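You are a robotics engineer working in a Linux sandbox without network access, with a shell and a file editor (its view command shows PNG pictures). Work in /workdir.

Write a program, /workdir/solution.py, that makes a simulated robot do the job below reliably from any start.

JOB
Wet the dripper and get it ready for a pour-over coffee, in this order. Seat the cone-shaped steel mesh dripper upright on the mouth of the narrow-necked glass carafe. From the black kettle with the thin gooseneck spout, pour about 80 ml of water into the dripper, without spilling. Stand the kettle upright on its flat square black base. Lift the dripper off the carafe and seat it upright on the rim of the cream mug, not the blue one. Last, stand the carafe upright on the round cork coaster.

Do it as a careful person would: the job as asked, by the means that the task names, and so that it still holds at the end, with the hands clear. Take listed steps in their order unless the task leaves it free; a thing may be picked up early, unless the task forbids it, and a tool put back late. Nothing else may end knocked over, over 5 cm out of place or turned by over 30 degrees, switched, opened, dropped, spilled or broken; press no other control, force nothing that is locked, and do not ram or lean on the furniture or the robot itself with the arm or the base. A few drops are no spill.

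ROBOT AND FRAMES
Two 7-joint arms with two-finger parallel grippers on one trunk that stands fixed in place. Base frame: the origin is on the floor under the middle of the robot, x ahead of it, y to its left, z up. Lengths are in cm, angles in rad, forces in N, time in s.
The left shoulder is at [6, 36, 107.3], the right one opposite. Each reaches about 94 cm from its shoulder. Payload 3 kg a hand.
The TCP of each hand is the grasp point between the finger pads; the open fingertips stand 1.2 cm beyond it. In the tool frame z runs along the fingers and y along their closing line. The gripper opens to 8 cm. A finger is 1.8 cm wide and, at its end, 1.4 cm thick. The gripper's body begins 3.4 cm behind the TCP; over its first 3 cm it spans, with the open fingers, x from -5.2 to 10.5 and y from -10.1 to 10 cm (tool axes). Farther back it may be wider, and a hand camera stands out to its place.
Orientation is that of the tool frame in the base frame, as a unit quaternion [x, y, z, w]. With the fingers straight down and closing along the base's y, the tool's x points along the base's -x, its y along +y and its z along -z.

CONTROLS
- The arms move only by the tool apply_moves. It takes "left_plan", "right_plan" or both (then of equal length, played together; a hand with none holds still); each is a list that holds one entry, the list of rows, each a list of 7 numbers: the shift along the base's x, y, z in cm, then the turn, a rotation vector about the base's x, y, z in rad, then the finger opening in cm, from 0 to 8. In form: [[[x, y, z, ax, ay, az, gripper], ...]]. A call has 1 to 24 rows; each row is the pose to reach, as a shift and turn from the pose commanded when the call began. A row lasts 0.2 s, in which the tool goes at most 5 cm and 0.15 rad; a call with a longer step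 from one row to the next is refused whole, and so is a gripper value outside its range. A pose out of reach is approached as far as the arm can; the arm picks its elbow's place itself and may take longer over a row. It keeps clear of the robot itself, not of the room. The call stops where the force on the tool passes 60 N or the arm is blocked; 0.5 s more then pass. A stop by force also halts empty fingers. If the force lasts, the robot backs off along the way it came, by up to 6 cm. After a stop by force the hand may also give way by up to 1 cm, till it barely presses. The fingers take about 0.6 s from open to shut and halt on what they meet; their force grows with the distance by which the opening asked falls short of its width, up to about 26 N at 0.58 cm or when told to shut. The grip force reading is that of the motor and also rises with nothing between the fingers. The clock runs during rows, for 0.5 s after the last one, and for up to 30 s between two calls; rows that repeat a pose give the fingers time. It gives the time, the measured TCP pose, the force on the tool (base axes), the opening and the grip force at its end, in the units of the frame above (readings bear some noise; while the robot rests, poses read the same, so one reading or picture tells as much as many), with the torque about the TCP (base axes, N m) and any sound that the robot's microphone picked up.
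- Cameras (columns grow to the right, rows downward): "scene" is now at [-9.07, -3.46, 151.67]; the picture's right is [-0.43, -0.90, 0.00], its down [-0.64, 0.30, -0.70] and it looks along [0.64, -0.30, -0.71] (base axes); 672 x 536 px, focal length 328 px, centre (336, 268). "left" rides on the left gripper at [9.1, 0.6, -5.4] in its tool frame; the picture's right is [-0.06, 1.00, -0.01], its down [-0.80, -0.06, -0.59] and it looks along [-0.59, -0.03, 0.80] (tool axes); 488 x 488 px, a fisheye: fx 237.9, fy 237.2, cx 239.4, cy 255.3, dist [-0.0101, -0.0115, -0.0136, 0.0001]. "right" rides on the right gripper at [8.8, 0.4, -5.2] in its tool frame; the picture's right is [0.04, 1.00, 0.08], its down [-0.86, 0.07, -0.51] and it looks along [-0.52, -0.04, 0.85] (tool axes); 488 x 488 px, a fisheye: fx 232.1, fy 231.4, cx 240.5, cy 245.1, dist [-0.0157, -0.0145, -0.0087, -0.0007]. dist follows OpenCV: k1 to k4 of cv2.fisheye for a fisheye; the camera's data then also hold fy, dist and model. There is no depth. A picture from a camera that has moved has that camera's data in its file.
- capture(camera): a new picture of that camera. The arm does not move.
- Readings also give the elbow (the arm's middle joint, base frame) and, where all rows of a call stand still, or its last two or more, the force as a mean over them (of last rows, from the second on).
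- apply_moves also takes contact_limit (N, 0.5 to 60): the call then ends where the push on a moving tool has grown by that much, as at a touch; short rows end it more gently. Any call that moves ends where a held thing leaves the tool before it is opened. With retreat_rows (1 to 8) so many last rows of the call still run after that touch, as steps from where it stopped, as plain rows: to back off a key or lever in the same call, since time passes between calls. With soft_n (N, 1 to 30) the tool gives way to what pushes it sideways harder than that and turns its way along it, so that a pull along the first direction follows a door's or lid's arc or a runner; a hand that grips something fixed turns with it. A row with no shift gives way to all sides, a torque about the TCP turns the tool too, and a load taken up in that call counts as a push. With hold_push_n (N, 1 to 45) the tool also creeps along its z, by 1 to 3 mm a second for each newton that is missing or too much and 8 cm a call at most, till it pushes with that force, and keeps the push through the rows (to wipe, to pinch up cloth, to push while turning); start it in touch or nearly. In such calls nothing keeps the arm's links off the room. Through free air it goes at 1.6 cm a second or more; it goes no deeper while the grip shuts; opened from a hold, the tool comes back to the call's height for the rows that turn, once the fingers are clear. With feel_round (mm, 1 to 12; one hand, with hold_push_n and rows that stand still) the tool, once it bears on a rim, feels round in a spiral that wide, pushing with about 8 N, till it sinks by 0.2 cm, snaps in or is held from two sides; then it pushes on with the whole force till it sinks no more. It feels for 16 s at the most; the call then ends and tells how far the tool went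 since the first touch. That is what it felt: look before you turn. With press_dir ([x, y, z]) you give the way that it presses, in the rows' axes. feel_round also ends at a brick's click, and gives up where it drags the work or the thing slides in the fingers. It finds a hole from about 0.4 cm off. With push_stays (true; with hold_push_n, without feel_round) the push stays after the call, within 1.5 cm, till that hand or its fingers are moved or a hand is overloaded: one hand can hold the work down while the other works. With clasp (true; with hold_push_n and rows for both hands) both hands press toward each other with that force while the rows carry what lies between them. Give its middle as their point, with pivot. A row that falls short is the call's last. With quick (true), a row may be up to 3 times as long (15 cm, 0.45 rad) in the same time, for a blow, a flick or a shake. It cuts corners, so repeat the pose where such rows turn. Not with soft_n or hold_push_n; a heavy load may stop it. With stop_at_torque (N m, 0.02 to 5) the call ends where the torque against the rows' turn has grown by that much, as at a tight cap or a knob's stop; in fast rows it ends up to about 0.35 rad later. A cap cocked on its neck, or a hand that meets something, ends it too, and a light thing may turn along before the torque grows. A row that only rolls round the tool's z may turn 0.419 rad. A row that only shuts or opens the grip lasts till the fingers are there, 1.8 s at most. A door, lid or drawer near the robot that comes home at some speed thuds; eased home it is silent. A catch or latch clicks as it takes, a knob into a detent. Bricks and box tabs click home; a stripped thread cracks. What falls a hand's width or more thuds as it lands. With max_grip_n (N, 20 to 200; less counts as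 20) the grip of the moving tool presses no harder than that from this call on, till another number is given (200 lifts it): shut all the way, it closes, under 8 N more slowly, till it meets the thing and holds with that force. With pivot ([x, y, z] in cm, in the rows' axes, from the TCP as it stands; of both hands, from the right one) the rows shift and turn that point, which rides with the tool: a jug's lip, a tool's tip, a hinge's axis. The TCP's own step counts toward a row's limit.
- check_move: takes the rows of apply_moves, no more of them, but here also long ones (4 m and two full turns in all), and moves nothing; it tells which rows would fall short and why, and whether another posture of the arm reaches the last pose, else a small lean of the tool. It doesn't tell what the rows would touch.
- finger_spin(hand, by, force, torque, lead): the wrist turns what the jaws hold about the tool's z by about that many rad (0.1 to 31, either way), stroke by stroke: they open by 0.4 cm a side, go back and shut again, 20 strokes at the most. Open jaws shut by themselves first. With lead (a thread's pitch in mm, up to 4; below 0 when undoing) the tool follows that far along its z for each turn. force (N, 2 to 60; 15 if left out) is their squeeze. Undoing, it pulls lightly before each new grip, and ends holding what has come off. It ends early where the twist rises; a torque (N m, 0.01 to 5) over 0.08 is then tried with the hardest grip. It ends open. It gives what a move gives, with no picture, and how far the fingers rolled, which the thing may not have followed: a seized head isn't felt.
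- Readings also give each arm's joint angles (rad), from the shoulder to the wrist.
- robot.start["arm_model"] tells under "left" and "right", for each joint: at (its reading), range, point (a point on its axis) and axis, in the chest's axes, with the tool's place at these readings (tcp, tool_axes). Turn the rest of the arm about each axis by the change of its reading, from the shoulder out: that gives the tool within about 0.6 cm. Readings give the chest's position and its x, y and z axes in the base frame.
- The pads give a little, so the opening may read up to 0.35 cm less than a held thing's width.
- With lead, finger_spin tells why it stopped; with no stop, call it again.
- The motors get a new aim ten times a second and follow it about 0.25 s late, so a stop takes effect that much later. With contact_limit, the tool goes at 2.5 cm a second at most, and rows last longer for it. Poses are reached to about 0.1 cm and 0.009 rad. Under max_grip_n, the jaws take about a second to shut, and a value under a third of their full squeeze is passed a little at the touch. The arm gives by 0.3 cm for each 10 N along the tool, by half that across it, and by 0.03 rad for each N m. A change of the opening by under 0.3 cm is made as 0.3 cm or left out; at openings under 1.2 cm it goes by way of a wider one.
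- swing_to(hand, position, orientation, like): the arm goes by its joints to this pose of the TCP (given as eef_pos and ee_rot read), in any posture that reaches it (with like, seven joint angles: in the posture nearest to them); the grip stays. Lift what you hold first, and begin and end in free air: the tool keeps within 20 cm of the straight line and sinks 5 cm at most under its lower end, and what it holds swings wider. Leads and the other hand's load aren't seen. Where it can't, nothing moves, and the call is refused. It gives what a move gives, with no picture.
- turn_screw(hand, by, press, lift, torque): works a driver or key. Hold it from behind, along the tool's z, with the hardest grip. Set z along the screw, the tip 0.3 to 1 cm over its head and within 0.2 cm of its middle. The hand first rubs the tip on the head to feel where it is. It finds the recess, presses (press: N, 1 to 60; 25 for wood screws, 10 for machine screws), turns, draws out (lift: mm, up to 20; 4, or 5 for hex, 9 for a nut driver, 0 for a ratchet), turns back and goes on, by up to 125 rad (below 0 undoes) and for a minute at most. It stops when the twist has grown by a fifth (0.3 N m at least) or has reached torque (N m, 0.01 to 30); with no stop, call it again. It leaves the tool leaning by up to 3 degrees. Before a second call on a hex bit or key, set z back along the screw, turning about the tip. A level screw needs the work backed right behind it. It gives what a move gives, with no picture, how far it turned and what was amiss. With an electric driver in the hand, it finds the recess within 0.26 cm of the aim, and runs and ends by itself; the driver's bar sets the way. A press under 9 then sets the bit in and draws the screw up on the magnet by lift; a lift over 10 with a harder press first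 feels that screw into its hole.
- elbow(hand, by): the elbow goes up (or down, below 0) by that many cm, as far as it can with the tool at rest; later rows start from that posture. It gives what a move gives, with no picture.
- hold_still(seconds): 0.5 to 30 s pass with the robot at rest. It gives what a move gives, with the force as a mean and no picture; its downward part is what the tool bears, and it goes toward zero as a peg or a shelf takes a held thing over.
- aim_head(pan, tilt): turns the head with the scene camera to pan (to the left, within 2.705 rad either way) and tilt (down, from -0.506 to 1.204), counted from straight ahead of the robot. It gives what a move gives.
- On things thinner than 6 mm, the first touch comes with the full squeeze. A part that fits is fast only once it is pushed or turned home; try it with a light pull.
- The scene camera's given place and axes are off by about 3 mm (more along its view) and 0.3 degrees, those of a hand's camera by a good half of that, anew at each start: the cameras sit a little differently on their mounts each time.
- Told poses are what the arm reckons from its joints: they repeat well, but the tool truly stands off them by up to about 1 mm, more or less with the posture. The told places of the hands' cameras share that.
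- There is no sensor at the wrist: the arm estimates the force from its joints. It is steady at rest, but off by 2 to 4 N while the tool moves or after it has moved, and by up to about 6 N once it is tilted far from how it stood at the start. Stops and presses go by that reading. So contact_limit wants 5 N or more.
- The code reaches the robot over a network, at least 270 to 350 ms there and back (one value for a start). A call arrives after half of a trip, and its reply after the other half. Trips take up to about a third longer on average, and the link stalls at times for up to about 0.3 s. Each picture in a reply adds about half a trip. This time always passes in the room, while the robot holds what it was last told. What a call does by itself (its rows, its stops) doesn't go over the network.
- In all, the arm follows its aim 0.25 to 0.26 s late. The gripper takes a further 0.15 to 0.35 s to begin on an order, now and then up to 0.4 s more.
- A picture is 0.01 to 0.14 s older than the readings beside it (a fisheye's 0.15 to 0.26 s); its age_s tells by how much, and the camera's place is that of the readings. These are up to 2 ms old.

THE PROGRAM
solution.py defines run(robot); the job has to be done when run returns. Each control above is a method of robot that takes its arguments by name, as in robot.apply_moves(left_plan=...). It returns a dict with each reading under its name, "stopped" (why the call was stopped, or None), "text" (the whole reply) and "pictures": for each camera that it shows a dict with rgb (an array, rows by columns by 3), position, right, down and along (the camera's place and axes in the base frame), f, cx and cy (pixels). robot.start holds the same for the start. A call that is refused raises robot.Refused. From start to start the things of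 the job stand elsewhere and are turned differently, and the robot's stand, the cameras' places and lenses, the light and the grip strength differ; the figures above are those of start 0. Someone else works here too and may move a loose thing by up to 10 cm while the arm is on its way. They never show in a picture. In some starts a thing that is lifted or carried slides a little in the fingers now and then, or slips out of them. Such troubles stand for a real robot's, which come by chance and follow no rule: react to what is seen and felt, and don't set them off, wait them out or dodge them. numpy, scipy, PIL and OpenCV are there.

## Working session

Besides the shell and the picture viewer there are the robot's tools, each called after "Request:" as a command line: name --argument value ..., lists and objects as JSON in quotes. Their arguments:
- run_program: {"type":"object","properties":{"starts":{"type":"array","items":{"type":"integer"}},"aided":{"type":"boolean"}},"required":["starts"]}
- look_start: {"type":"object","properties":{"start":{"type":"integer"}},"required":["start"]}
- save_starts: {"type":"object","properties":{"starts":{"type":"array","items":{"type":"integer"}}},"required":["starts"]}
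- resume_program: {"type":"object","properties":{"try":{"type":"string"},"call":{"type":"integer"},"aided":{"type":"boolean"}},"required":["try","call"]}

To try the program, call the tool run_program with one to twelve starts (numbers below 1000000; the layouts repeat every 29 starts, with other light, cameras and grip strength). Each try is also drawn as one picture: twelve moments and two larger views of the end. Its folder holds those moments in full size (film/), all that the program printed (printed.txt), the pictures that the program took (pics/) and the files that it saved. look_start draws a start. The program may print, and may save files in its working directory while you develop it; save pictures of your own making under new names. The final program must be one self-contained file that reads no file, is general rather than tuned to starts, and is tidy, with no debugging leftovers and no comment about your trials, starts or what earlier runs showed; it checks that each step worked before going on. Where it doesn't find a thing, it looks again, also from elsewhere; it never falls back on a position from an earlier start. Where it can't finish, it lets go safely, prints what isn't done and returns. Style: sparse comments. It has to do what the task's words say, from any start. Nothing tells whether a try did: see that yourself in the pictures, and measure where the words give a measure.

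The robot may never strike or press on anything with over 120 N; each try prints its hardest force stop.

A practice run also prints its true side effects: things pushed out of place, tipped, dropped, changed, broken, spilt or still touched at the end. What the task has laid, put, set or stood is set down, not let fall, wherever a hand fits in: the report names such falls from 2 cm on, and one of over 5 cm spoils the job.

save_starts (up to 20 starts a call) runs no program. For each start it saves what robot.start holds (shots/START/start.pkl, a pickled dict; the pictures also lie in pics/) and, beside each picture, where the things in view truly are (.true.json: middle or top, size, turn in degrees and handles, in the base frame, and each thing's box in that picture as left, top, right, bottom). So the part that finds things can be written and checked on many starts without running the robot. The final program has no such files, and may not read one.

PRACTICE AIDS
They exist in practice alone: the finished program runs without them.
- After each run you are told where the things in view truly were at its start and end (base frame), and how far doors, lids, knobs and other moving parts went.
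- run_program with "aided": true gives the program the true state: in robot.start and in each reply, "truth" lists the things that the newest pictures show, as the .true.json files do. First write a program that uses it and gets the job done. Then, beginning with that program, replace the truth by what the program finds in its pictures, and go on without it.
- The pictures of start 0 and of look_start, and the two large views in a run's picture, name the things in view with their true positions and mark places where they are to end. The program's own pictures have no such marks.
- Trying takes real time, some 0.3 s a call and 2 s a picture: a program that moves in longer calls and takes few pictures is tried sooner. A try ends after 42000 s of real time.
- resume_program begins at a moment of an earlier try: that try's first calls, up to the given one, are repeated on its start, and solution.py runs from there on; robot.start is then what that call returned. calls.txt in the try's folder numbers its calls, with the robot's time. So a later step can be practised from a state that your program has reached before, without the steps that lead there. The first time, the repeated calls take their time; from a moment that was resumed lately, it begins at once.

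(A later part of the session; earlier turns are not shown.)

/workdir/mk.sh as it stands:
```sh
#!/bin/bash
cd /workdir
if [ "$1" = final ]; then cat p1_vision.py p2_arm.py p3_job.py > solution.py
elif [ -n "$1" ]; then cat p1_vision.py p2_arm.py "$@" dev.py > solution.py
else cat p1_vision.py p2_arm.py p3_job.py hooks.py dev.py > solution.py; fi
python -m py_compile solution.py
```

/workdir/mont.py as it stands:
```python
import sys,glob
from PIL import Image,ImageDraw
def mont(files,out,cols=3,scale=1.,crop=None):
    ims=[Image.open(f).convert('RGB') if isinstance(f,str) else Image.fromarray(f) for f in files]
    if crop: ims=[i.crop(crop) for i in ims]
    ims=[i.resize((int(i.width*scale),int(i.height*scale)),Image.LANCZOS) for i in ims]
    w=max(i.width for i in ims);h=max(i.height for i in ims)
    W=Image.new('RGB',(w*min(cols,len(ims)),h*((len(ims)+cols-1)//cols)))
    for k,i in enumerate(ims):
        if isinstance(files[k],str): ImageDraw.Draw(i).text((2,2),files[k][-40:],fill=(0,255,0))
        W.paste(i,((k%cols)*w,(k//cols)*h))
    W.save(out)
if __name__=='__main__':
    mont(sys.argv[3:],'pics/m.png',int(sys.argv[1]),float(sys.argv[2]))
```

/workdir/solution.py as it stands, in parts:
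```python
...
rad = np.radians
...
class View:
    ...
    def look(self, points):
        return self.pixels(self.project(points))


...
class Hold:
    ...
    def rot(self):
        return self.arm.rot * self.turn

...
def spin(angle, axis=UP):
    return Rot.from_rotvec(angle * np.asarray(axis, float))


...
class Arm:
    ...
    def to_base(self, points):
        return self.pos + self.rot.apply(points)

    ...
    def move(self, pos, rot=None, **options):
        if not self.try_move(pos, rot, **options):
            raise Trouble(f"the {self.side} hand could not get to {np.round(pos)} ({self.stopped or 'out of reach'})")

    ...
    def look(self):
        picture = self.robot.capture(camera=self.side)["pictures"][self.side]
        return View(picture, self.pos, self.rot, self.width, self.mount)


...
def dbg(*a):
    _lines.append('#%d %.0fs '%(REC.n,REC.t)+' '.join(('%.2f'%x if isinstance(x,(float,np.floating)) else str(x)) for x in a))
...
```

```bash
cd /workdir && sed -n 1,300p p3_job.py
```

```text
# ---------------------------------------------------------------- the job

POUR_ML, POUR_SHORT_ML = 80.0, 6.0
STIRRED_CM, UNDER_WAY_ML = 0.27, 3.0
LOOKOUT_Z = 118.0
LEFT_REST = np.array([32.0, 50.0, 122.0])
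# Heights over the table at which the hand, or the foot of what it carries, passes over the clutter.
HAND_CLEAR = 33.0
CARRY_CLEAR = {"dripper": 29.5, "kettle": 14.5, "carafe": 3.0}
SEAT_TOLERANCE = {"carafe": 0.25, "mug": 0.35, "base": 0.6, "coaster": 1.2}
KETTLE_GRIP_PITCH, KETTLE_CARRY_PITCH = rad(78), rad(66)


def far_reach(points, place):
    """How far these points go past a thing, into room that may be taken by something tall."""
    return max(0.0, (points[..., 0] - place[0]).max() - 4.0)


def crowding(points, things, wanted):
    return max(0.0, wanted - clearance(points, things))


class Job:
    def __init__(self, robot):
        self.hand, self.watcher = Arm(robot, "right"), Arm(robot, "left")
        self.table = None
        self.things = {}
        self.hold = None
        self.poured = 0.0

    def others(self, name):
        return [thing for thing in self.things.values() if thing.name != name]

    def floors(self, name):
        supports = {"dripper": ["carafe", "mug"], "kettle": ["base"], "carafe": ["coaster"]}.get(name, [])
        return [self.table] + [self.things[support].top[2] for support in supports if support in self.things]

    def travel(self, pos, rot, clear=None, **pace):
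        """Up, across and down to a pose."""
        hand = self.hand
        clear = self.table + HAND_CLEAR if clear is None else clear
        if hand.pos[2] < clear - 0.5:
            hand.move(at_height(hand.pos, clear), **pace)
        hand.move(at_height(pos, max(clear, pos[2])), rot, **pace)
        if pos[2] < clear:
            hand.move(pos, rot, **pace)

    def rest_watcher(self):
        if np.linalg.norm(self.watcher.pos - LEFT_REST) > 2:
            self.watcher.try_move(at_height(self.watcher.pos, min(self.watcher.pos[2] + 10, LEFT_REST[2])))
            self.watcher.move(LEFT_REST, hand_pose(0))

    # ------------------------------------------------------------ looking

    def look_from(self, poses):
        views = []
        for pos, rot in poses:
            if self.hand.pos[2] < pos[2] - 2:
                self.hand.try_move(at_height(self.hand.pos, pos[2]))
            self.hand.try_move(self.hand.within_reach(pos, rot), rot)
            views.append(self.hand.look())
        return views

    def sweep(self, x, z, backward=False, yaw=0.0):
        row = np.linspace([x + 4, -62, z], [x - 4, 8, z], 4)
        return self.look_from((pos, hand_pose(yaw)) for pos in (row[::-1] if backward else row))

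    def second_sweep(self):
        z = self.table + HAND_CLEAR + 6
        return self.sweep(38, z, yaw=0.5) + self.sweep(54, z, backward=True, yaw=-0.4)

    def close_views(self, place, yaw=0.0):
        over = at_height(place, max(self.table + HAND_CLEAR, place[2] + 15)) + 2 * heading(yaw)
        return self.look_from((over + side * heading(yaw + np.pi / 2), hand_pose(yaw)) for side in (-6, 6))

    def survey(self):
        self.rest_watcher()
        self.hand.mount, self.things = np.zeros(6), {}
        views = self.sweep(42, LOOKOUT_Z)
        self.table = table_height(views)
        views += self.sweep(60, self.table + HAND_CLEAR + 1, backward=True)
        things = {name: find(views, name, WORK_AREA, [self.table]) for name in SHAPES}
        if not all(things.values()):
            views += self.second_sweep()
            things = {name: thing or find(views, name, WORK_AREA, [self.table]) for name, thing in things.items()}
        for name, thing in things.items():
            if thing is None:
                raise Trouble(f"the {name} is not to be seen")

        middle = at_height(np.mean([things[name].top for name in ("carafe", "mug", "coaster")], 0),
                           self.table + HAND_CLEAR + 2)
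        rots = hand_pose(0, rad(62)), rim_pinch(rad(130)), hand_pose(rad(70)), hand_pose(rad(150))
        views += self.look_from((middle - 12 * at_height(rot.apply(UP), 0), rot) for rot in rots)
        self.hand.mount = calibrate(views, [thing for name, thing in things.items() if name != "base"])
        self.table = things["coaster"].top[2] - SHAPES["coaster"].height
        for thing in things.values():
            thing.height = thing.top[2] - self.table
        self.things = things
        return True

    def sight(self, name, views):
        """Finds a thing in these pictures, at or near where it was, and notes its place."""
        old = self.things[name]
        thing = confirm(views, old) or find(views, name, around(old.top, 16 + old.radius), self.floors(name), old)
        if thing is not None:
            self.things[name] = thing
        return thing

    def locate(self, name):
        """Looks for a thing from above, then from another side, then all over the table."""
        old = self.things[name]
        for yaw in (0.0, rad(90)):
            views = self.close_views(old.top, yaw)
            thing = self.sight(name, views)
            if thing is not None:
                if name in HANDLES:
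                    thing.yaw = handle_yaw(views, thing)
                return thing
        thing = find(self.second_sweep(), name, WORK_AREA, self.floors(name), old)
        if thing is None:
            raise Trouble(f"the {name} is not to be seen standing upright")
        self.things[name] = thing
        return thing

    def still_there(self, name):
        thing = confirm([self.hand.look()], self.things[name])
        if thing is None:
            raise Trouble(f"the {name} is no longer where it was")
        return thing

    def off_seat(self, name, support):
        """How far a thing stands from the middle of its support, in tolerances; infinite if it is not on it."""
        foot, seat = self.locate(name).foot, self.things[support]
        if abs(foot[2] - seat.top[2]) > min(1.0, seat.height / 2):
            return np.inf
        if name == "dripper" and apart(foot, seat.top) > seat.radius:
            seat.top = at_height(foot, seat.top[2])
        return apart(foot, seat.top) / SEAT_TOLERANCE[support]

    def place(self, name, support, carry):
        """Carries a thing onto its support until it is seen to stand there well."""
        miss = np.inf if self.hold else self.off_seat(name, support)
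        for _ in range(3):
            if miss > 1:
                carry()
                miss = self.off_seat(name, support)
        return miss < 1.6

    # ------------------------------------------------------------ holding and letting go

    def release(self, floor):
        """Opens the fingers on a thing that stands, notes where, and draws the hand out."""
        hand, hold, thing = self.hand, self.hold, self.hold.thing
        thing.top = at_height(hold.in_base(np.zeros(3)), floor + thing.height)
        thing.yaw = bearing(hold.rot.apply([1, 0, 0]))
        self.things[thing.name], self.hold = thing, None
        hand.grip({"dripper": 3.0, "kettle": 5.0, "carafe": 8.0}[thing.name])
        hand.move(hand.pos - 6 * hand.ahead, step=1)

    def let_go(self):
        """Puts back what the hand still holds and takes both hands out of the way."""
        hand, hold = self.hand, self.hold
        if hold is not None:
            home = hold.thing.foot
            if hold.thing.name == "kettle" and self.bears_kettle():
                self.stand_kettle(home, hold.thing.yaw)
            elif hold.thing.name == "dripper" and hand.width > 0.08:
                self.carry_dripper(home + 2 * UP, hold.thing.yaw)
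                self.lower_dripper(home, hold.thing.yaw)
            elif hold.thing.name == "carafe" and hand.width > 3:
                self.carry_carafe(home, hand.rot)
                self.lower_carafe(home)
            else:
                self.hold = None
        if hand.opening < 3:
            hand.grip(max(3.0, min(8.0, hand.width + 2.5)))
        if self.table is not None and hand.pos[2] < self.table + HAND_CLEAR:
            hand.try_move(hand.pos - 4 * hand.ahead, step=1)
            hand.try_move(at_height(hand.pos, self.table + HAND_CLEAR + 4), step=2)
        self.rest_watcher()

    # ------------------------------------------------------------ dripper

    def pinch_pose(self, top, side):
        rot = rim_pinch(side)
        return top + 0.952 * self.things["dripper"].radius * heading(side) + 1.15 * rot.apply(UP), rot

    def pinch_sides(self, dripper, seat):
        """The sides on which the hand takes up and sets down the dripper."""
        others = self.others("dripper")
        seated = copy(dripper)
        seated.top = seat.top + dripper.height * UP
        if seat.name == "carafe":
            shun, later = self.pour_heading() + np.pi, others
        else:
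            carafe = copy(self.things["carafe"])
            carafe.top = self.things["coaster"].top + carafe.height * UP
            shun, later = bearing(carafe.top + self.things["carafe"].top - 2 * seat.top), others + [carafe]

        def hand_cost(top, side):
            pos, rot = self.pinch_pose(top, side)
            points = pos + rot.apply(hand_points(3))
            back = pos - 6 * rot.apply(UP)
            strain = max(self.hand.strain(p, rot) for p in (pos, back, at_height(back, self.table + HAND_CLEAR)))
            return 5 * crowding(points, others, 2.5) + 3 * strain + far_reach(points, top) + 0.5 * abs(side - np.pi)

        def handle_cost(yaw):
            points = seated.points(HANDLES["dripper"], yaw)
            return (5 * crowding(points, [thing for thing in later if thing is not seat], 3) + far_reach(points, seat.top)
                    + 8 * max(0, rad(100) - abs(wrap(yaw - shun))))

        sides = rad(np.arange(90, 271, 10))
        take = {side: hand_cost(dripper.top, side) for side in sides if abs(wrap(side - dripper.yaw)) > rad(38)}
        put = {side: hand_cost(seated.top, side) for side in sides}
        return min(product(take, put), key=lambda s: take[s[0]] + put[s[1]] + handle_cost(dripper.yaw + s[1] - s[0]))

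    def check_dripper(self):
        """Sees how the dripper sits in the fingers, and gives the picture with the dripper masked out."""
        if self.hand.width < 0.08:
            raise Trouble("the dripper is not in the fingers")
        view = self.hand.look()
        slide, share = self.hold.measure(view, rad([0, -8, 8, -16, 16, -26, 26]), (14, 9, 5, 3))
        if share > 0.62 and self.hold.shift_of(np.zeros(3), slide) > 0.35:
            self.hold.slide(slide)
        return self.hold.hide_in(view)

    def carry_dripper(self, foot, yaw):
        pos, rot = self.hold.hand_for(foot, spin(yaw))
        near = apart(self.hold.in_base(np.zeros(3)), foot) < 2 and (rot * self.hand.rot.inv()).magnitude() < 0.5
        if near:
            self.hand.move(pos, rot, step=2.5)
        else:
            self.travel(pos, rot, self.table + CARRY_CLEAR["dripper"] + pos[2] - foot[2], step=2.5)

    def lower_dripper(self, foot, yaw):
        self.check_dripper()
        self.hand.move(*self.hold.hand_for(foot + 0.8 * UP, spin(yaw)), step=0.6, turn=0.05)
        self.hand.try_move(*self.hold.hand_for(foot, spin(yaw)), step=0.15, contact_limit=8)
        if np.linalg.norm(self.hold.in_base(np.zeros(3)) - foot) > 0.6:
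            raise Trouble("the dripper met something on its way down")
        self.release(foot[2])

    def move_dripper(self, support):
        hand = self.hand
        take, put = self.pinch_sides(self.things["dripper"], self.things[support])
        pos, rot = self.pinch_pose(self.things["dripper"].top, take)
        hand.opening = 3.0
        self.travel(pos - 5 * rot.apply(UP), rot)
        dripper = self.still_there("dripper")
        hand.approach(*self.pinch_pose(dripper.top, take))
        hand.grip(0)
        if not 0.08 < hand.width < 1.0:
            raise Trouble("the fingers missed the dripper's wall")
        self.hold = Hold(hand, dripper)
        self.hold.slide(DRIPPER_SAG)
        hand.move(hand.pos + 2 * UP, step=0.5)
        self.check_dripper()

        yaw = dripper.yaw + put - take
        for _ in range(3):
            aim = self.things[support].top
            self.carry_dripper(aim + 20 * UP, yaw)
            seat = self.sight(support, [self.check_dripper()])
            if seat is None:
                break
            if apart(seat.top, aim) < 2:
                # The last stretch comes in from the robot's side, clear of what may overhang the far side.
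                near = seat.top - [2.5, 0, 0]
                hand.move(*self.hold.hand_for(near + 18 * UP, spin(yaw)), step=2.5)
                hand.move(*self.hold.hand_for(near + 3 * UP, spin(yaw)), step=2.5)
                hand.move(*self.hold.hand_for(seat.top + 2 * UP, spin(yaw)), step=1.5)
                return self.lower_dripper(seat.top + 0.13 * UP, yaw)
        self.let_go()
        self.locate(support)

    def dripper_on_carafe(self):
        return self.place("dripper", "carafe", lambda: self.move_dripper("carafe"))

    def dripper_on_mug(self):
        return self.place("dripper", "mug", lambda: self.move_dripper("mug"))

    # ------------------------------------------------------------ kettle

    def bears_kettle(self):
        loads = []
        for shift in (0.4, -0.2, 0.4, -0.2):
            self.hand.try_move(self.hand.pos + shift * UP)
            loads.append(-self.hand.force[2])
        return np.mean(loads) > 4

    def take_kettle(self):
        """Shuts the fingers under the handle's top bar, so that the kettle hangs caged against the palm."""
        hand, kettle = self.hand, self.locate("kettle")
        pos, rot = kettle.points((-7.9, 13.45))[0] - 1.7 * UP, hand_pose(kettle.yaw, KETTLE_GRIP_PITCH)
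        hand.opening = 5.0
        self.travel(pos - 7 * rot.apply(UP) + 5 * UP, rot)
        self.still_there("kettle")
        hand.move(pos - 5 * rot.apply(UP), rot)
```

```bash
cd /workdir && sed -n 301,570p p3_job.py; cat hooks.py dev.py D.py
```

```text
        hand.approach(pos, rot)
        hand.grip(0)
        if hand.width > 0.8:
            raise Trouble("the fingers did not shut round the kettle's handle")
        pivot = hand.to_tool(hand.pos + UP)
        self.hold = Hold(hand, kettle, pivot)
        self.hold.slide([0, 0, 0, 0, KETTLE_GRIP_PITCH - KETTLE_CARRY_PITCH, 0])
        hand.move(*self.hold.hand_for(kettle.foot + 2 * UP, spin(kettle.yaw)), step=0.4, turn=0.03, point=pivot)
        if not self.bears_kettle():
            raise Trouble("the kettle did not come up with the hand")
        hand.move(*self.hold.hand_for(at_height(kettle.foot, self.table + CARRY_CLEAR["kettle"]), spin(kettle.yaw)), step=1)

    def stand_kettle(self, foot, yaw):
        hand, hold = self.hand, self.hold
        self.level_kettle()
        self.rest_watcher()
        if apart(hold.in_base(np.zeros(3)), foot) > 3:
            high = self.table + CARRY_CLEAR["kettle"]
            hand.move(*hold.hand_for(at_height(hold.thing.foot, high), spin(yaw)), step=2, turn=0.06, point=hold.foot)
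            hand.move(*hold.hand_for(at_height(foot, high - 4), spin(yaw)), step=2)
        hand.move(*hold.hand_for(foot + 3 * UP, spin(yaw)), step=1, turn=0.06, point=hold.foot)
        pos, rot = hold.hand_for(foot, spin(yaw))
        hand.move(pos + UP, rot, step=0.4, contact_limit=25)
        loose = hand_pose(yaw, KETTLE_GRIP_PITCH)
        pos = pos + rot.apply(hold.pivot) - loose.apply(hold.pivot)
        hand.try_move(pos, loose, step=0.3, turn=0.03, point=hold.pivot, contact_limit=25)
        if np.linalg.norm(hand.pos - pos) > 0.8:
            raise Trouble("the kettle met something on its way down")
        self.release(foot[2])

    def kettle_on_base(self):
        def carry():
            if self.hold is None:
                self.take_kettle()
            top = self.things["base"].top
            self.stand_kettle(top, bearing(top - self.hand.shoulder) + rad(15))

        return self.place("kettle", "base", carry)

    # ------------------------------------------------------------ pouring

    def pour_heading(self):
        way = bearing(self.things["carafe"].top - self.things["kettle"].top)
        return way - np.clip(wrap(way - rad(85)), -0.6, 0.6)

    def watch_poses(self):
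        """Poses of the left hand that show the water and the spout from the side, the best first."""
        carafe = self.things["carafe"]
        ranked = []
        for side in rad(np.arange(100, 201, 5)):
            rot = hand_pose(side + np.pi, rad(46))
            eye = carafe.foot + 25 * heading(side) + 24 * UP
            pos = eye - rot.apply([9.1, 0.6, -5.4])
            sight = np.linspace(carafe.foot + 1.5 * UP + 3.8 * heading(side + np.pi + np.linspace(-1, 1, 5)), eye, 30)
            cost = (crowding(sight, [self.things["mug"]], 1.5) + self.watcher.strain(pos, rot)
                    + abs(wrap(side - self.pour_heading() - rad(65))))
            ranked.append((cost, pos, rot))
        return [pose[1:] for pose in sorted(ranked, key=lambda pose: pose[0])]

    def post_watcher(self):
        """Brings the left camera to where it sees the dripper in its place and the water's edge."""
        for pos, rot in self.watch_poses()[:9:4]:
            if apart(self.watcher.pos, pos) > 3:
                self.watcher.try_move(at_height(self.watcher.pos, max(self.watcher.pos[2], pos[2] + 8)))
                self.watcher.try_move(pos + 8 * UP, rot)
            self.watcher.try_move(pos, rot)
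            view = self.watcher.look()
            if stands_as_noted(view, self.things["dripper"]) and Gauge([view], self.things["carafe"], self.poured).contrast > 8:
                return
        raise Trouble("the left camera does not see the carafe with the dripper on it")

    def kettle_tilt(self):
        return -np.arcsin(self.hold.rot.apply([1, 0, 0])[2])

    def aim_spout(self, tilt, back=0.0):
        """Tilts the kettle about its spout's tip, which comes lower over the dripper as the tilt grows."""
        yaw, upright = self.pour_heading(), ramp(tilt, rad(22), 0)
        tip = self.things["dripper"].top + (3.0 + 2.0 * upright) * UP - (1.5 + 1.8 * upright + back) * heading(yaw)
        pose = self.hold.hand_for(tip, spin(yaw) * spin(tilt, [0, 1, 0]), SPOUT_TIP)
        self.hand.move(*pose, step=2, turn=0.05, point=self.hold.in_tool(SPOUT_TIP))

    def watch_kettle(self):
        """Takes a picture with the left camera and follows any slide of the kettle in the hand."""
        view = self.watcher.look()
        slide, share = self.hold.measure(view, [0], (4, 2.5, 2))
        if share < 0.6:
            slide, share = self.hold.measure(view, rad(np.arange(-8, 17, 2)), (4, 2.5, 2))
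        if share < 0.4:
            raise Trouble("the kettle is not to be seen in the hand")
        slid = self.hold.shift_of(SPOUT_TIP, slide) > 0.6
        if slid:
            self.hold.slide(slide)
        return view, slid

    def level_kettle(self):
        """Raises the spout out of the dripper and brings the kettle upright."""
        hand, hold = self.hand, self.hold
        tip, yaw = hold.in_base(SPOUT_TIP), bearing(hold.rot.apply([1, 0, 0]))
        if apart(tip, self.things["dripper"].top) < 8:
            tip = at_height(tip, self.things["dripper"].top[2] + 6)
            for back, tilt in ((1, min(self.kettle_tilt(), rad(15))), (8, 0)):
                pose = hold.hand_for(tip - back * heading(yaw), spin(yaw) * spin(tilt, [0, 1, 0]), SPOUT_TIP)
                hand.move(*pose, step=2, turn=0.06, point=hold.in_tool(SPOUT_TIP))

    def run_water(self, gauge, tilt):
        """Tilts on until a thin stream runs, keeps it up to the mark and stops it. Gives the last tilt."""
        levels = [self.poured]
        mark = POUR_ML + STIRRED_CM * gauge.area - UNDER_WAY_ML
        onset = None
        while levels[-1] < mark:
            stalled = len(levels) > 3 and levels[-1] - levels[-4] < 4
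            if onset is None or stalled:
                tilt += rad(1.0 if onset is None else 0.7)
                if tilt > (rad(58) if onset is None else onset + rad(8)):
                    raise Trouble("the water in the carafe does not rise")
                self.aim_spout(tilt)
                levels = []
            view, slid = self.watch_kettle()
            if slid:
                self.aim_spout(tilt)
            levels.append(gauge.read(view))
            if onset is None and levels[-1] > self.poured + 7:
                onset = tilt
            if onset is not None:
                self.poured = max(self.poured, levels[-1] - STIRRED_CM * gauge.area)
        self.aim_spout(tilt - rad(5.5))
        return tilt

    def settled_water(self, gauge):
        levels = []
        while len(levels) < 3 or np.ptp(levels[-3:]) > 2 and len(levels) < 12:
            self.hand.rest(2)
            levels.append(gauge.read(self.watcher.look()))
        return np.median(levels[-3:])

    def pour(self):
        if self.poured > POUR_ML - POUR_SHORT_ML:
            return True
        if not self.dripper_on_carafe():
            return False
        base = self.things["base"]
        views = self.close_views(base.top - [14, 0, 0])
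        self.things["base"] = find(views, "base", around(base.top, 24), [self.table]) or self.locate("base")
        self.take_kettle()
        self.post_watcher()
        self.aim_spout(0, back=5)
        self.watch_kettle()
        tilt = rad(10)
        self.aim_spout(tilt)
        views = [self.watch_kettle()[0] for _ in range(3)]
        if not stands_as_noted(views[-1], self.things["dripper"]):
            raise Trouble("the dripper is no longer under the spout")
        gauge = Gauge(views, self.things["carafe"], self.poured)
        for _ in range(3):
            tilt = self.run_water(gauge, tilt) - rad(3)
            self.poured = self.settled_water(gauge)
            if self.poured > POUR_ML - POUR_SHORT_ML:
                print(f"Poured about {self.poured:.0f} ml.")
                self.level_kettle()
                return True
        raise Trouble("too little water has come into the carafe")

    # ------------------------------------------------------------ carafe

    def carafe_grip(self, foot):
        """The pose in which the hand holds the neck from above with most room, were the carafe to stand there."""
        pos = foot + (self.things["carafe"].height - 2.1) * UP

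        def cost(yaw):
            points = pos + hand_pose(yaw).apply(hand_points(8))
            return (5 * crowding(points, self.others("carafe"), 2) + 0.3 * abs(yaw - rad(45))
                    + far_reach(points, foot) * ramp(np.sin(2 * yaw), 0.5, -0.2))

        return pos, hand_pose(min(rad(np.arange(-60, 171, 10)), key=cost))

    def carry_carafe(self, foot, rot):
        """Carries the carafe low over the table round the other things, or else over them."""
        hand, hold, others = self.hand, self.hold, self.others("carafe")
        start = hold.in_base(np.zeros(3))
        low = self.table + CARRY_CLEAR["carafe"]
        a, b = at_height(start, low), at_height(foot, low)
        body = np.concatenate([circle(z * UP, r, n=16)[0] for r, z in ((4.1, 0), (4.1, 5), (4.0, 9), (2.8, 13))]) * hold.scale

        def room(*stops):
            return clearance(np.linspace(stops[:-1], stops[1:], 12)[..., None, :] + body, others)

        wanted = min(2.0, room(a, a) - 0.1, room(b, b) - 0.1)
        detours = sorted(level_grid(around((a + b) / 2, 14), low, 2).reshape(-1, 3), key=lambda p: apart(p, a) + apart(p, b))
        via = next((p for p in detours if room(a, p, b) >= wanted), None)
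        stops = [a, via, b] if via is not None else [a + 17 * UP, b + 17 * UP, b]
        turned = [hand.rot] + [rot] * (len(stops) - 1)
        for stop, rot in zip(stops, turned):
            hand.move(stop - rot.apply(hold.foot), rot, step=1.5, turn=0.1)

    def lower_carafe(self, foot):
        hand = self.hand
        pos = foot - hand.rot.apply(self.hold.foot)
        for _ in range(4):
            touched = not hand.try_move(pos - 0.5 * UP, step=0.15, contact_limit=7)
            if not touched or hand.pos[2] < pos[2] + 0.3 or hand.force[2] > 5:
                break
        self.release(foot[2])

    def move_carafe(self):
        hand = self.hand
        if apart(self.things["carafe"].top, self.things["coaster"].top) > 5:
            self.locate("coaster")
        pos, rot = self.carafe_grip(self.things["carafe"].foot)
        hand.opening = 8.0
        self.travel(pos + 7.5 * UP, rot)
        carafe = self.still_there("carafe")
        hand.move(at_height(carafe.top, pos[2] + 4.5), rot)
        hand.approach(at_height(carafe.top, pos[2]), rot)
        hand.grip(0)
        if not 1.3 < hand.width / carafe.radius < 2.1:
            raise Trouble("the fingers missed the carafe's neck")
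        self.hold = Hold(hand, carafe)
        hand.move(hand.pos + 1.5 * UP, step=0.5)
        for _ in range(3):
            aim = self.things["coaster"].top
            self.carry_carafe(aim, self.carafe_grip(aim)[1])
            if hand.width < carafe.radius:
                raise Trouble("the carafe is not in the fingers")
            coaster = self.sight("coaster", [self.hold.hide_in(hand.look())])
            if coaster is None:
                break
            if apart(coaster.top, aim) < 0.6:
                return self.lower_carafe(aim + 0.1 * UP)
        self.let_go()

    def carafe_on_coaster(self):
        return self.place("carafe", "coaster", self.move_carafe)

    def finish(self):
        done = self.kettle_on_base() and self.dripper_on_mug() and self.carafe_on_coaster()
        self.let_go()
        return done


def run(robot):
    job = Job(robot)
    steps = [("find the things", job.survey),
             ("seat the dripper on the carafe", job.dripper_on_carafe),
             ("pour the water", job.pour),
             ("stand the kettle on its base", job.kettle_on_base),
             ("seat the dripper on the cream mug", job.dripper_on_mug),
             ("stand the carafe on the coaster", job.carafe_on_coaster),
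             ("see that everything still stands", job.finish)]

    def attempt(name, action):
        try:
            return action()
        except (Trouble, robot.Refused) as trouble:
            print(f"Trying to {name}: {trouble}.")
            return False

    for k, (name, step) in enumerate(steps):
        for _ in range(4):
            if attempt(name, step):
                break
            attempt("let go", job.let_go)
        else:
            print("Not done: " + "; ".join(name for name, _ in steps[k:]) + ".")
            return
    print("Done.")


# ================= dev hooks
_TN={'dripper':'mesh coffee dripper','kettle':'gooseneck kettle','carafe':'glass carafe'}
def _hook(owner,name,after=None,tag=False):
    f=owner[name] if isinstance(owner,dict) else getattr(owner,name)
    def g(*a,**k):
        old=REC.tag
        if tag: REC.tag=' '.join([name]+[x for x in a if isinstance(x,str)])
        try: r=f(*a,**k)
        except Trouble as e:
            if not hasattr(e,'seen'): e.seen=1; dbg('TROUBLE',name,e)
            raise
        finally: REC.tag=old
        if after: after(r,*a)
        return r
    owner.__setitem__(name,g) if isinstance(owner,dict) else setattr(owner,name,g)
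def _e(t): return 'None' if t is None else '%s q%.2f'%((t.top-true_top(REC.T,t.name)) if REC.T else t.top,t.quality)
def _note(**k): REC.log[-1].update(k)
def _meas(r,h,*a):
    n=h.thing.name; c=copy(h); c.slide(r[0]); t=REC.now.get(_TN[n]); m=np.array([1.4,0,7.35] if n=='kettle' else [1.8,0,3.7]); sh=h.shift_of(SPOUT_TIP*(n=='kettle'),r[0])
    _note(hold=(h.foot,h.turn.as_quat(),h.scale,h.pivot),share=r[1])
    if n=='dripper' or sh>.6 or r[1]<.6: dbg('held',n,r[0][:3],np.degrees(r[0][3:]).round(1),r[1],'shift',sh,*(['err',h.in_base(m)-t['centre'],'fit',c.in_base(m)-t['centre'],t['tilt']] if t else []))
_lv=[]
def _conf(r,v,t):
    if r is None: dbg('UNCONFIRMED',t.name,_e(t),'' if t.name=='base' else _e(fit_ring(v,t.name,t.top,t.radius,True)))
def _water(r,j,*a): dbg('water',np.degrees(r),' '.join('%.0f'%x for x in _lv)); _lv.clear()
_hook(globals(),'confirm',_conf)
_hook(globals(),'stands_as_noted',lambda r,*a: r or dbg('NOT AS NOTED'))
_hook(Arm,'look',lambda r,a:_note(mount=a.mount))
_hook(Job,'survey',lambda r,j:dbg('survey',j.table,*['%s %s %s'%(n[:3],_e(t),t.scale) for n,t in j.things.items()]),True)
_hook(Job,'locate',lambda r,j,n:dbg('locate',n,_e(r),'yaw %.0f'%np.degrees(r.yaw)),True)
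_hook(Job,'still_there',lambda r,j,n:dbg('still',n,_e(r)),True)
_hook(Job,'sight',lambda r,j,n,v:len(v)==1 and dbg('sight',n,_e(r)))
_hook(Job,'off_seat',lambda r,j,n,s:dbg('SEAT',n,s,r*SEAT_TOLERANCE[s],'true',(true_top(REC.T,n)-true_top(REC.T,s))[:2]))
_hook(Job,'pinch_sides',lambda r,j,d,s:dbg('sides',np.degrees([*r,d.yaw,wrap(d.yaw+r[1]-r[0])]).round()))
_hook(Job,'run_water',_water,True)
_hook(Job,'settled_water',lambda r,j,g:(dbg('POURED',r,np.round(_lv),'gauge',g.start,g.softness,g.contrast),_lv.clear()),True)
_hook(Gauge,'read',lambda r,*a:_lv.append(r))
_hook(Hold,'measure',_meas)
for _n in('check_dripper','post_watcher','pour','move_carafe','move_dripper','take_kettle','stand_kettle','let_go'): _hook(Job,_n,None,True)


# ================= dev wrapper
import pickle as _pk, traceback as _tb
_lines=[]
def dbg(*a):
    _lines.append('#%d %.0fs '%(REC.n,REC.t)+' '.join(('%.2f'%x if isinstance(x,(float,np.floating)) else str(x)) for x in a))
np.set_printoptions(precision=2,suppress=True,linewidth=200)
class Rec:
    def __init__(s,r):
        s._r=r; s.start=r.start; s.Refused=r.Refused; s.log=[]; s.T={}; s.n=0; s.t=0; s.last=r.start; s.tag=''; s.calls=[]; s.upd(r.start)
    def upd(s,rep):
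        s.now={t['name']+('_top' if 'top' in t else ''):t for t in rep.get('truth') or []}; s.T.update(s.now)
    def __getattr__(s,n):
        f=getattr(s._r,n)
        def g(**k):
            rep=f(**k); s.n+=1
            if n=='capture':
                s.upd(rep); c=k['camera']; p=dict(rep['pictures'][c]); p.update(cam=c,n=s.n,t=s.t,T=dict(s.T),now=s.now,tag=s.tag,read={a:b for a,b in s.last.items() if a not in('pictures','truth','arm_model','text')}); s.log.append(p)
            elif 't' in rep:
                s.t=rep['t']; s.last=rep; s.calls.append((s.n,{a:b for a,b in rep.items() if a not in('pictures','truth','text')}))
                if rep.get('stopped'): dbg('stop:',str(rep['stopped'])[:90],rep['right_wrist_force'])
                for a in rep:
                    if 'sound' in a or 'hear' in a: dbg(a,rep[a])
            return rep
        return g
def true_top(T,name):
    try:
        s=T['gooseneck kettle']['size'][0]/30.7
        if name=='dripper':
            d=T['mesh coffee dripper']; return np.array(d['centre'])-1.8*s*heading(rad(d['yaw']))+UP*3.55*s
        if name=='kettle':
            k=T['gooseneck kettle']; return np.array(k['centre'])+1.4*s*heading(rad(k['yaw']))+UP*7.35*s
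        return np.array(T[dict(carafe='carafe mouth_top',mug='cream mug rim_top',coaster='coaster_top',base='kettle base_top')[name]]['top'])-UP*(0 if name=='base' else .13)
    except KeyError: return np.full(3,np.nan)
_run=run
def run(robot):
    global REC
    REC=Rec(robot)
    try: _run(REC)
    except Exception: _tb.print_exc(file=__import__('sys').stdout)
    for p in REC.log: p['rgb']=cv2.imencode('.png',np.asarray(p['rgb']))[1]
    _pk.dump(REC.log,open('log.pkl','wb')); _pk.dump(REC.calls,open('calls.pkl','wb'))
    open('log.txt','w').write('\n'.join(_lines)+'\n')
import pickle,glob,time,sys
exec(open('p1_vision.py').read()); exec(open('p2_arm.py').read())
import os
if os.path.exists('p3_job.py'): exec(open('p3_job.py').read())
else: run=None
exec(open('dev.py').read())
from mont import mont
def load(d):
    L=pickle.load(open(d+'/log.pkl','rb'))
    for p in L: p['rgb']=cv2.imdecode(p['rgb'],1)
    return L
def mk(p,mount=np.zeros(6)):
    c=p['cam']; r=p['read']; return View(p,np.array(r[c+'_eef_pos']),Rot.from_quat(r[c+'_ee_rot']),r[c+'_gripper_width'],mount)
def draw(v,curves,k=2,mask=True):
    im=np.asarray(v.cam['rgb'])*((0.5+0.5*v.clear[...,None]) if mask else 1); im=cv2.resize(im.astype(np.uint8),None,fx=k,fy=k,interpolation=cv2.INTER_CUBIC)
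    for c in curves:
        for u in v.project(np.asarray(c).reshape(-1,3)): cv2.circle(im,tuple(np.round((u+.5)*k-.5).astype(int).tolist()),1,(0,255,0),-1)
    return im
class A(Arm):
    def __init__(s,p): s.side='right'; s.read(p['read'])
def thing(T,n):
    s=T['gooseneck kettle']['size'][0]/30.7; t=Thing(n,true_top(T,n),SHAPES[n].radius*s,1); t.height*=s
    t.yaw=rad(T['mesh coffee dripper']['yaw'] if n=='dripper' else T['cream mug rim_top']['yaw']-70 if n=='mug' else T['gooseneck kettle']['yaw']+180); return t
MOUNT={'1':np.r_[-.13,-.21,-.02,rad([-.16,-.01,.15])],'2':np.r_[.1,0,.09,rad([-.1,-.06,-.3])],'4':np.r_[-.02,-.06,-.31,rad([-.02,-.06,-.15])]}
```

```bash
cd /workdir && cat runs/012_start23/log.txt | cut -c1-200; ls runs/012_start23 | head -20
```

```text
#27 52s survey 77.12 dri [-0.19  0.08  0.04] q0.98 [0.99 1.  ] car [-0.03  0.06  0.02] q0.92 [0.99 0.99] mug [0.02 0.13 0.03] q1.00 [0.99 0.99] coa [ 0.    0.07 -0.05] q1.00 [0.99 1.  ] ket [ 0.02  0.
#31 62s locate dripper [-0.21  0.08  0.04] q1.00 yaw -180
#31 62s SEAT dripper carafe inf true [ 4.08 38.  ]
#31 62s sides [ 140.  120. -180.  160.]
#34 68s still dripper [-0.15  0.06  0.04] q0.85
#38 75s held dripper [ 0.5   0.08 -0.1 ] [ 1.4 -2.9 -4.2] 0.89 shift 0.17 err [-0.12  0.08 -0.12] fit [-0.19 -0.07 -0.  ] 3
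#41 84s held dripper [ 0.05 -0.08 -0.16] [ 0.5 -0.8  1.6] 0.69 shift 0.22 err [-0.07  0.11 -0.19] fit [-0.11  0.09 -0.01] 1
#41 84s sight carafe [0.04 0.14 0.02] q0.51
#45 90s held dripper [ 0.51  0.   -0.24] [ 1.2 -2.7 -1.9] 0.77 shift 0.33 err [-0.08  0.1  -0.15] fit [-0.31 -0.03  0.1 ] 1
#54 104s locate dripper [-0.16  0.2   0.03] q0.93 yaw 160
#54 104s SEAT dripper carafe 0.04 true [ 0.16 -0.04]
#58 108s locate dripper [-0.15  0.17  0.03] q0.85 yaw 160
#58 108s SEAT dripper carafe 0.03 true [ 0.16 -0.04]
#66 120s locate kettle [ 0.02 -0.   -0.11] q0.92 yaw 33
#69 125s still kettle [-0.02  0.01 -0.11] q0.69
#85 158s held kettle [-0.37 -0.01 -0.36] [-0.  -1.6  0.3] 0.90 shift 1.15 err [-0.11 -0.22 -0.45] fit [-0.05  0.12  0.28] 3
#165 221s water 33.70 0 1 0 -0 1 -0 2 0 1 0 1 1 1 1 0 -0 1 0 0 0 0 0 18 19 26 28 33 36 39 43 48 48 51 54 58 60 61 66 67 67 72 76 72 71 73 78 81 88 88 89 92
#171 231s POURED 91.15 [91. 91. 91.] gauge 1.77 0.29 40.77
#188 270s UNCONFIRMED kettle [-1.84  0.15 -0.01] q0.92 [-1.33  0.1  -0.01] q0.07
#188 270s locate kettle [ 0.03  0.01 -0.01] q0.79 yaw -4
#188 270s SEAT kettle base 0.28 true [-0.28 -0.  ]
#193 279s locate dripper [-0.16  0.18  0.03] q0.94 yaw 160
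#193 279s SEAT dripper mug inf true [-10.24  -8.74]
#193 279s sides [120.  90. 160. 130.]
#196 283s still dripper [-0.21  0.2   0.03] q0.82
#200 290s held dripper [ 0.13  0.06 -0.14] [ 0.9 -0.8  0.6] 0.73 shift 0.17 err [-0.16  0.02 -0.13] fit [-0.28  0.04  0.  ] 2
#203 295s held dripper [ 0.05  0.04 -0.04] [ 0.3 -0.6  1. ] 0.63 shift 0.05 err [-0.17  0.05 -0.03] fit [-0.22  0.11 -0.02] 1
#203 295s UNCONFIRMED mug [0.02 0.13 0.03] q1.00 [0.01 0.09 0.03] q0.79
#203 295s sight mug [0.01 0.09 0.03] q0.79
#207 301s held dripper [ 0.16  0.06 -0.27] [ 0.8 -0.8  1. ] 0.81 shift 0.30 err [-0.15  0.06 -0.17] fit [-0.28  0.21  0.07] 1
#216 315s locate dripper [-0.09  0.25  0.04] q0.94 yaw 130
#216 315s SEAT dripper mug 0.10 true [ 0.15 -0.07]
#220 320s locate carafe [0.03 0.05 0.02] q0.78 yaw 0
#220 320s SEAT carafe coaster inf true [  3.3 -14.9]
#224 324s locate coaster [-0.02  0.04 -0.05] q1.00 yaw 0
#227 328s still carafe [0.09 0.11 0.02] q0.82
#235 341s sight coaster [ 0.01  0.09 -0.05] q1.00
#236 346s stop: stopped in row 18 (right hand): the force on the tool changed by as much as was asked; the [1.3, 0.4, 2.6]
#243 356s locate carafe [-0.05  0.15  0.02] q0.88 yaw 0
#243 356s SEAT carafe coaster 0.17 true [-0.1 -0.1]
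#247 365s locate kettle [ 0.06  0.03 -0.01] q0.70 yaw -4
#247 365s SEAT kettle base 0.25 true [-0.28 -0.  ]
#251 371s locate dripper [-0.06  0.22  0.04] q0.95 yaw 130
#251 371s SEAT dripper mug 0.09 true [ 0.15 -0.07]
#255 375s locate carafe [-0.06  0.16  0.02] q0.88 yaw 0
#255 375s SEAT carafe coaster 0.17 true [-0.1 -0.1]
calls.pkl
calls.txt
film
film.png
log.pkl
log.txt
pics
printed.txt
solution.py
```

```bash
cd /workdir && grep -E "water|POURED|held kettle|TROUBLE|stop" runs/012_start4/log.txt | cut -c1-260; cat runs/012_start4/printed.txt; sed -n 80,175p runs/012_start23/calls.txt | cut -c1-100 | awk '{printf "%s | ", $0} END {print ""}'
```

```text
#84 162s held kettle [-0.14 -0.01 -0.28] [ 0.1 -1.   0.1] 0.73 shift 0.74 err [-0.03 -0.14 -0.2 ] fit [ 0.03 -0.04  0.28] 2
#163 222s water 35.40 0 1 1 -0 1 1 1 2 2 2 2 2 2 3 1 3 2 2 3 2 2 3 2 16 27 34 28 31 37 36 44 45 47 53 57 58 62 65 68 68 72 77 78 79 82 82 88 91
#169 231s POURED 84.45 [85. 84. 84.] gauge 2.06 0.40 30.13
#235 351s stop: stopped in row 20 (right hand): the force on the tool changed by as much as was asked; the [-1.7, 0.6, -2.2]
Poured about 84 ml.
Done.
80 148.2 s apply_moves | 81 149.5 s apply_moves | 82 149.8 s capture | 83 155.7 s apply_moves | 84 158.4 s apply_moves | 85 158.7 s capture | 86 161.2 s apply_moves | 87 161.5 s capture | 88 162.1 s capture | 89 162.7 s capture | 90 164.0 s apply_moves | 91 164.3 s capture | 92 165.7 s apply_moves | 93 166.0 s capture | 94 167.3 s apply_moves | 95 167.6 s capture | 96 168.9 s apply_moves | 97 169.2 s capture | 98 170.6 s apply_moves | 99 170.9 s capture | 100 172.4 s apply_moves | 101 172.7 s capture | 102 174.0 s apply_moves | 103 174.3 s capture | 104 175.7 s apply_moves | 105 176.0 s capture | 106 177.3 s apply_moves | 107 177.6 s capture | 108 179.0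 s apply_moves | 109 179.3 s capture | 110 180.6 s apply_moves | 111 180.9 s capture | 112 182.3 s apply_moves | 113 182.6 s capture | 114 183.9 s apply_moves | 115 184.2 s capture | 116 185.5 s apply_moves | 117 185.8 s capture | 118 187.2 s apply_moves | 119 187.5 s capture | 120 188.8 s apply_moves | 121 189.1 s capture | 122 190.4 s apply_moves | 123 190.8 s capture | 124 192.1 s apply_moves | 125 192.4 s capture | 126 193.7 s apply_moves | 127 194.0 s capture | 128 195.4 s apply_moves | 129 195.7 s capture | 130 197.0 s apply_moves | 131 197.3 s capture | 132 198.7 s apply_moves | 133 198.9 s capture | 134 200.3 s apply_moves | 135 200.6 s capture | 136 201.2 s capture | 137 201.8 s capture | 138 202.5 s capture | 139 203.1 s capture | 140 203.7 s capture | 141 204.3 s capture | 142 204.9 s capture | 143 205.6 s capture | 144 206.2 s capture | 145 206.8 s capture | 146 207.7 s capture | 147 208.3 s capture | 148 208.9 s capture | 149 209.6 s capture | 150 210.2 s capture | 151 210.8 s capture | 152 211.4 s capture | 153 212.1 s capture | 154 212.7 s capture | 155 213.3 s capture | 156 213.9 s capture | 157 215.2 s apply_moves | 158 215.6 s capture | 159 216.2 s capture | 160 216.8 s capture | 161 217.4 s capture | 162 218.0 s capture | 163 218.7 s capture | 164 219.3 s capture | 165 221.1 s apply_moves | 166 223.8 s hold_still | 167 224.2 s capture | 168 227.2 s hold_still | 169 227.5 s capture | 170 230.6 s hold_still | 171 230.9 s capture | 172 233.0 s apply_moves | 173 235.2 s apply_moves | 174 236.6 s apply_moves | 175 241.0 s apply_moves | 
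```

View /workdir/runs/012_start23/film.png

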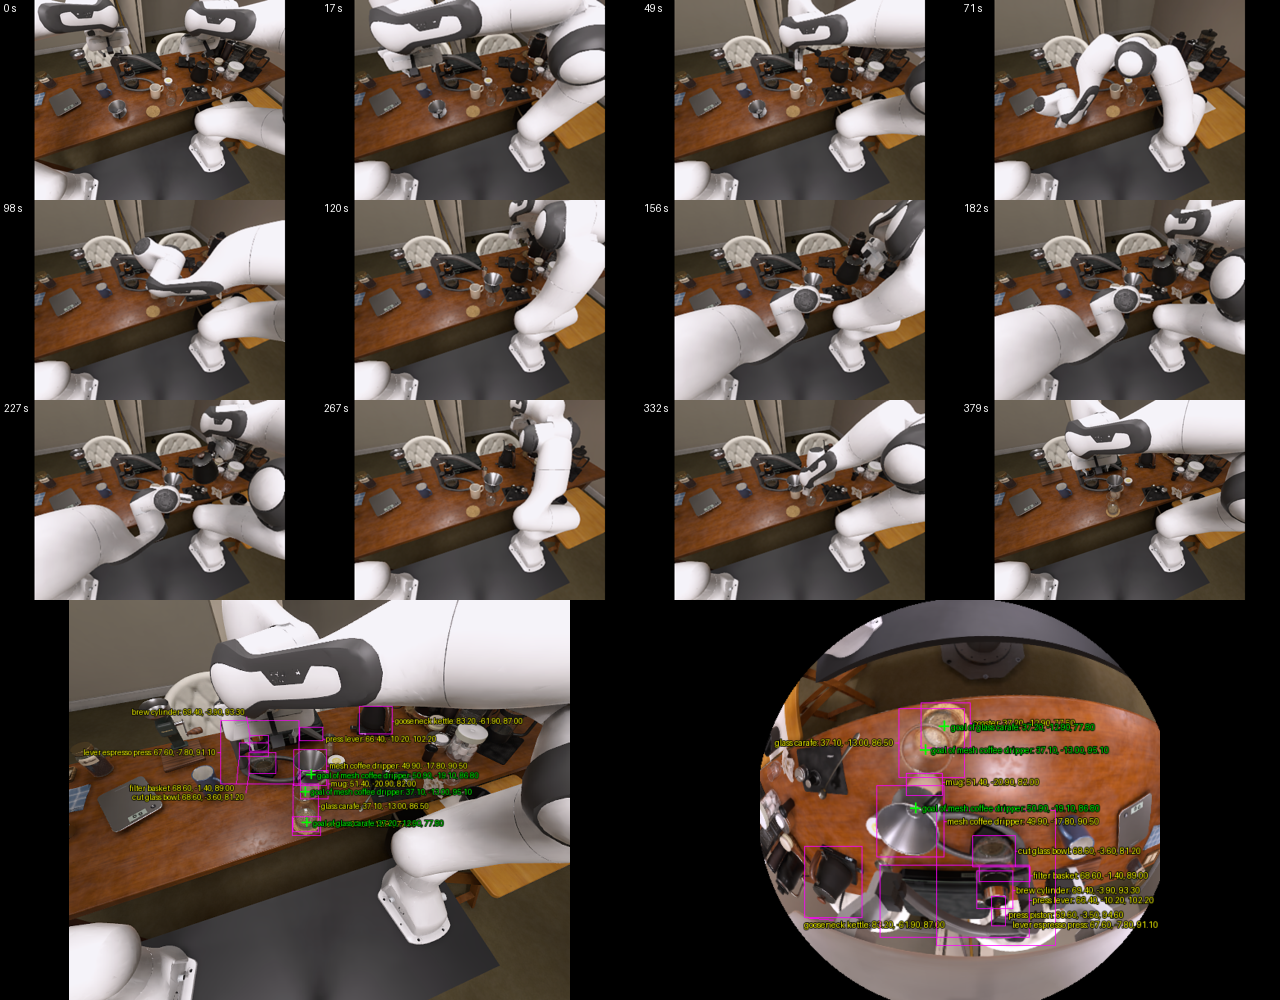

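```bash
cd /workdir && cp solution.py sol_dev_012.py && cat > body.py <<'EOF'

def run(robot):
    hand, watcher = Arm(robot,'right'), Arm(robot,'left')
    hand.opening=0.0
    tip=np.array([-23.2,0,6.15])
    p=hand.to_base(tip); rot=hand.rot*spin(rad(5.0),[0,1,0])
    watcher.look()
    hand.move(p-rot.apply(tip),rot,step=2,turn=0.1,point=tip)
    for k in range(26):
        r=robot.hold_still(seconds=0.5 if k<20 else 4)
        watcher.look()
        dbg(r['right_wrist_force'],r['right_torque'])
    print(r['text'][:600])
EOF
./mk.sh body.py
```

```text
(no output)
```

Request:
resume_program --try "012_start23" --call 132 --aided true

```text
start 23: the program ran to its end; ended at 271 s after 54 calls; force stops 0; side effects: kettle is still touched; picture: runs/013_start23/film.png
truly, at the start (base frame, cm): mesh coffee dripper middle [42.8, 10.2, 80.8], turned -180.0 degrees; carafe mouth top [40.5, -27.8, 94.5], turned 112.0 degrees; gooseneck kettle middle [60.0, -61.4, 84.5], turned -146.0 degrees; kettle base top [82.1, -61.8, 79.7], turned -88.0 degrees; cream mug rim top [50.9, -19.1, 86.8], turned -5.0 degrees; glass carafe middle [40.5, -27.8, 85.9], turned 112.0 degrees; coaster top [37.2, -12.9, 77.8], turned 142.0 degrees; press lever middle [66.4, -10.2, 102.2], turned to -0.0 degrees (shut 0.0, open 110.0); press piston middle [69.6, -3.5, 94.6], slid to -0.0 (shut -0.1, open 8.8); brew cylinder middle [69.4, -3.9, 93.3], turned -115.0 degrees; filter basket middle [68.6, -1.4, 89.0], turned 116.0 degrees; lever espresso press middle [67.6, -7.8, 91.1], turned -116.0 degrees; cut glass bowl middle [68.6, -3.6, 81.2], turned -88.0 degrees; kettle lid middle [58.8, -62.2, 92.9], turned -146.0 degrees; mug middle [63.5, 17.2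, 82.0], turned -128.0 degrees; coffee tamper middle [44.9, -52.9, 79.6], turned -88.0 degrees
truly, at the end (base frame, cm): mesh coffee dripper middle [39.0, -27.2, 98.2], turned 159.0 degrees; carafe mouth top [40.5, -27.8, 94.5], turned 112.0 degrees; gooseneck kettle middle [39.0, -44.7, 108.4], turned -96.0 degrees; kettle base top [82.1, -61.8, 79.7], turned -88.0 degrees; cream mug rim top [50.9, -19.1, 86.8], turned -5.0 degrees; glass carafe middle [40.5, -27.8, 85.9], turned 112.0 degrees; coaster top [37.2, -12.9, 77.8], turned 142.0 degrees; kettle lid middle [39.4, -41.1, 116.2], turned -96.0 degrees; coaster middle [37.2, -12.9, 77.5], turned 142.0 degrees; mug middle [51.4, -20.9, 82.0], turned -75.0 degrees; coffee leveller middle [41.9, -57.2, 79.3], turned -88.0 degrees; coffee tamper middle [44.9, -52.9, 79.6], turned -88.0 degrees; tamping mat middle [43.1, -50.9, 77.3], turned -98.0 degrees; press lever middle [66.4, -10.2, 102.2], turned to -0.0 degrees (shut 0.0, open 110.0); long spoon middle [43.7, -43.7, 77.8], turned -52.0 degrees; cream pot lid middle [60.3, -33.3, 81.1], turned -84.0 degrees
truly, parts that move: press lever turns from 0 (shut) to 110 (open) degrees: -0 at the start, -0 to -0 on the way, -0 at the end; press piston slides from -1 (shut) to 88 (open) mm: -0 at the start, -0 to -0 on the way, -0 at the end; mill crank turns from 0 (shut) to 360 (open) degrees: -0 at the start, -0 to -0 on the way, -0 at the end; zip slider slides from 0 (shut) to 236 (open) mm: 0 at the start, 0 to 0 on the way, 0 at the end; temperature dial turns from 0 (shut) to 240 (open) degrees: 180 at the start, 180 to 180 on the way, 180 at the end; grinder knob turns from 0 (shut) to 60 (open) degrees: 0 at the start, 0 to 0 on the way, 0 at the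 end; kitchen scale tare button slides from 0 (shut) to 2 (open) mm: -0 at the start, -0 to -0 on the way, -0 at the end; kettle switch turns from 0 (shut) to 14 (open) degrees: 0 at the start, 0 to 0 on the way, 0 at the end
t: 270.1
left_eef_pos: [27.53, -20.82, 103.58]
left_ee_rot: [0.242, 0.894, -0.099, 0.364]
left_wrist_force: [3.4, -0.3, -0.8]
left_mean force: [3.45, -0.36, -0.86]
left_torque: [-0.11, 0.03, 0.09]
left_gripper_width: 8.0
left_grip_force: 0.1
left_joint angles: [-0.447, -0.506, 1.658, 2.327, -0.227, 0.206, 1.054]
left_elbow: [-4.78, 21.69, 134.6]
right_eef_pos: [38.56, -49.59, 117.21]
right_ee_rot: [-0.671, 0.731, -0.086, -0.091]
right_wrist_force: [-0.4, 0.3, -7.2]
right_mean force: [-0.43, 0.3, -7.12]
right_torque: [-0.16, -0.21, -0.06]
right_gripper_width: 0.0
right_grip_force: 26.1
right_jo
```

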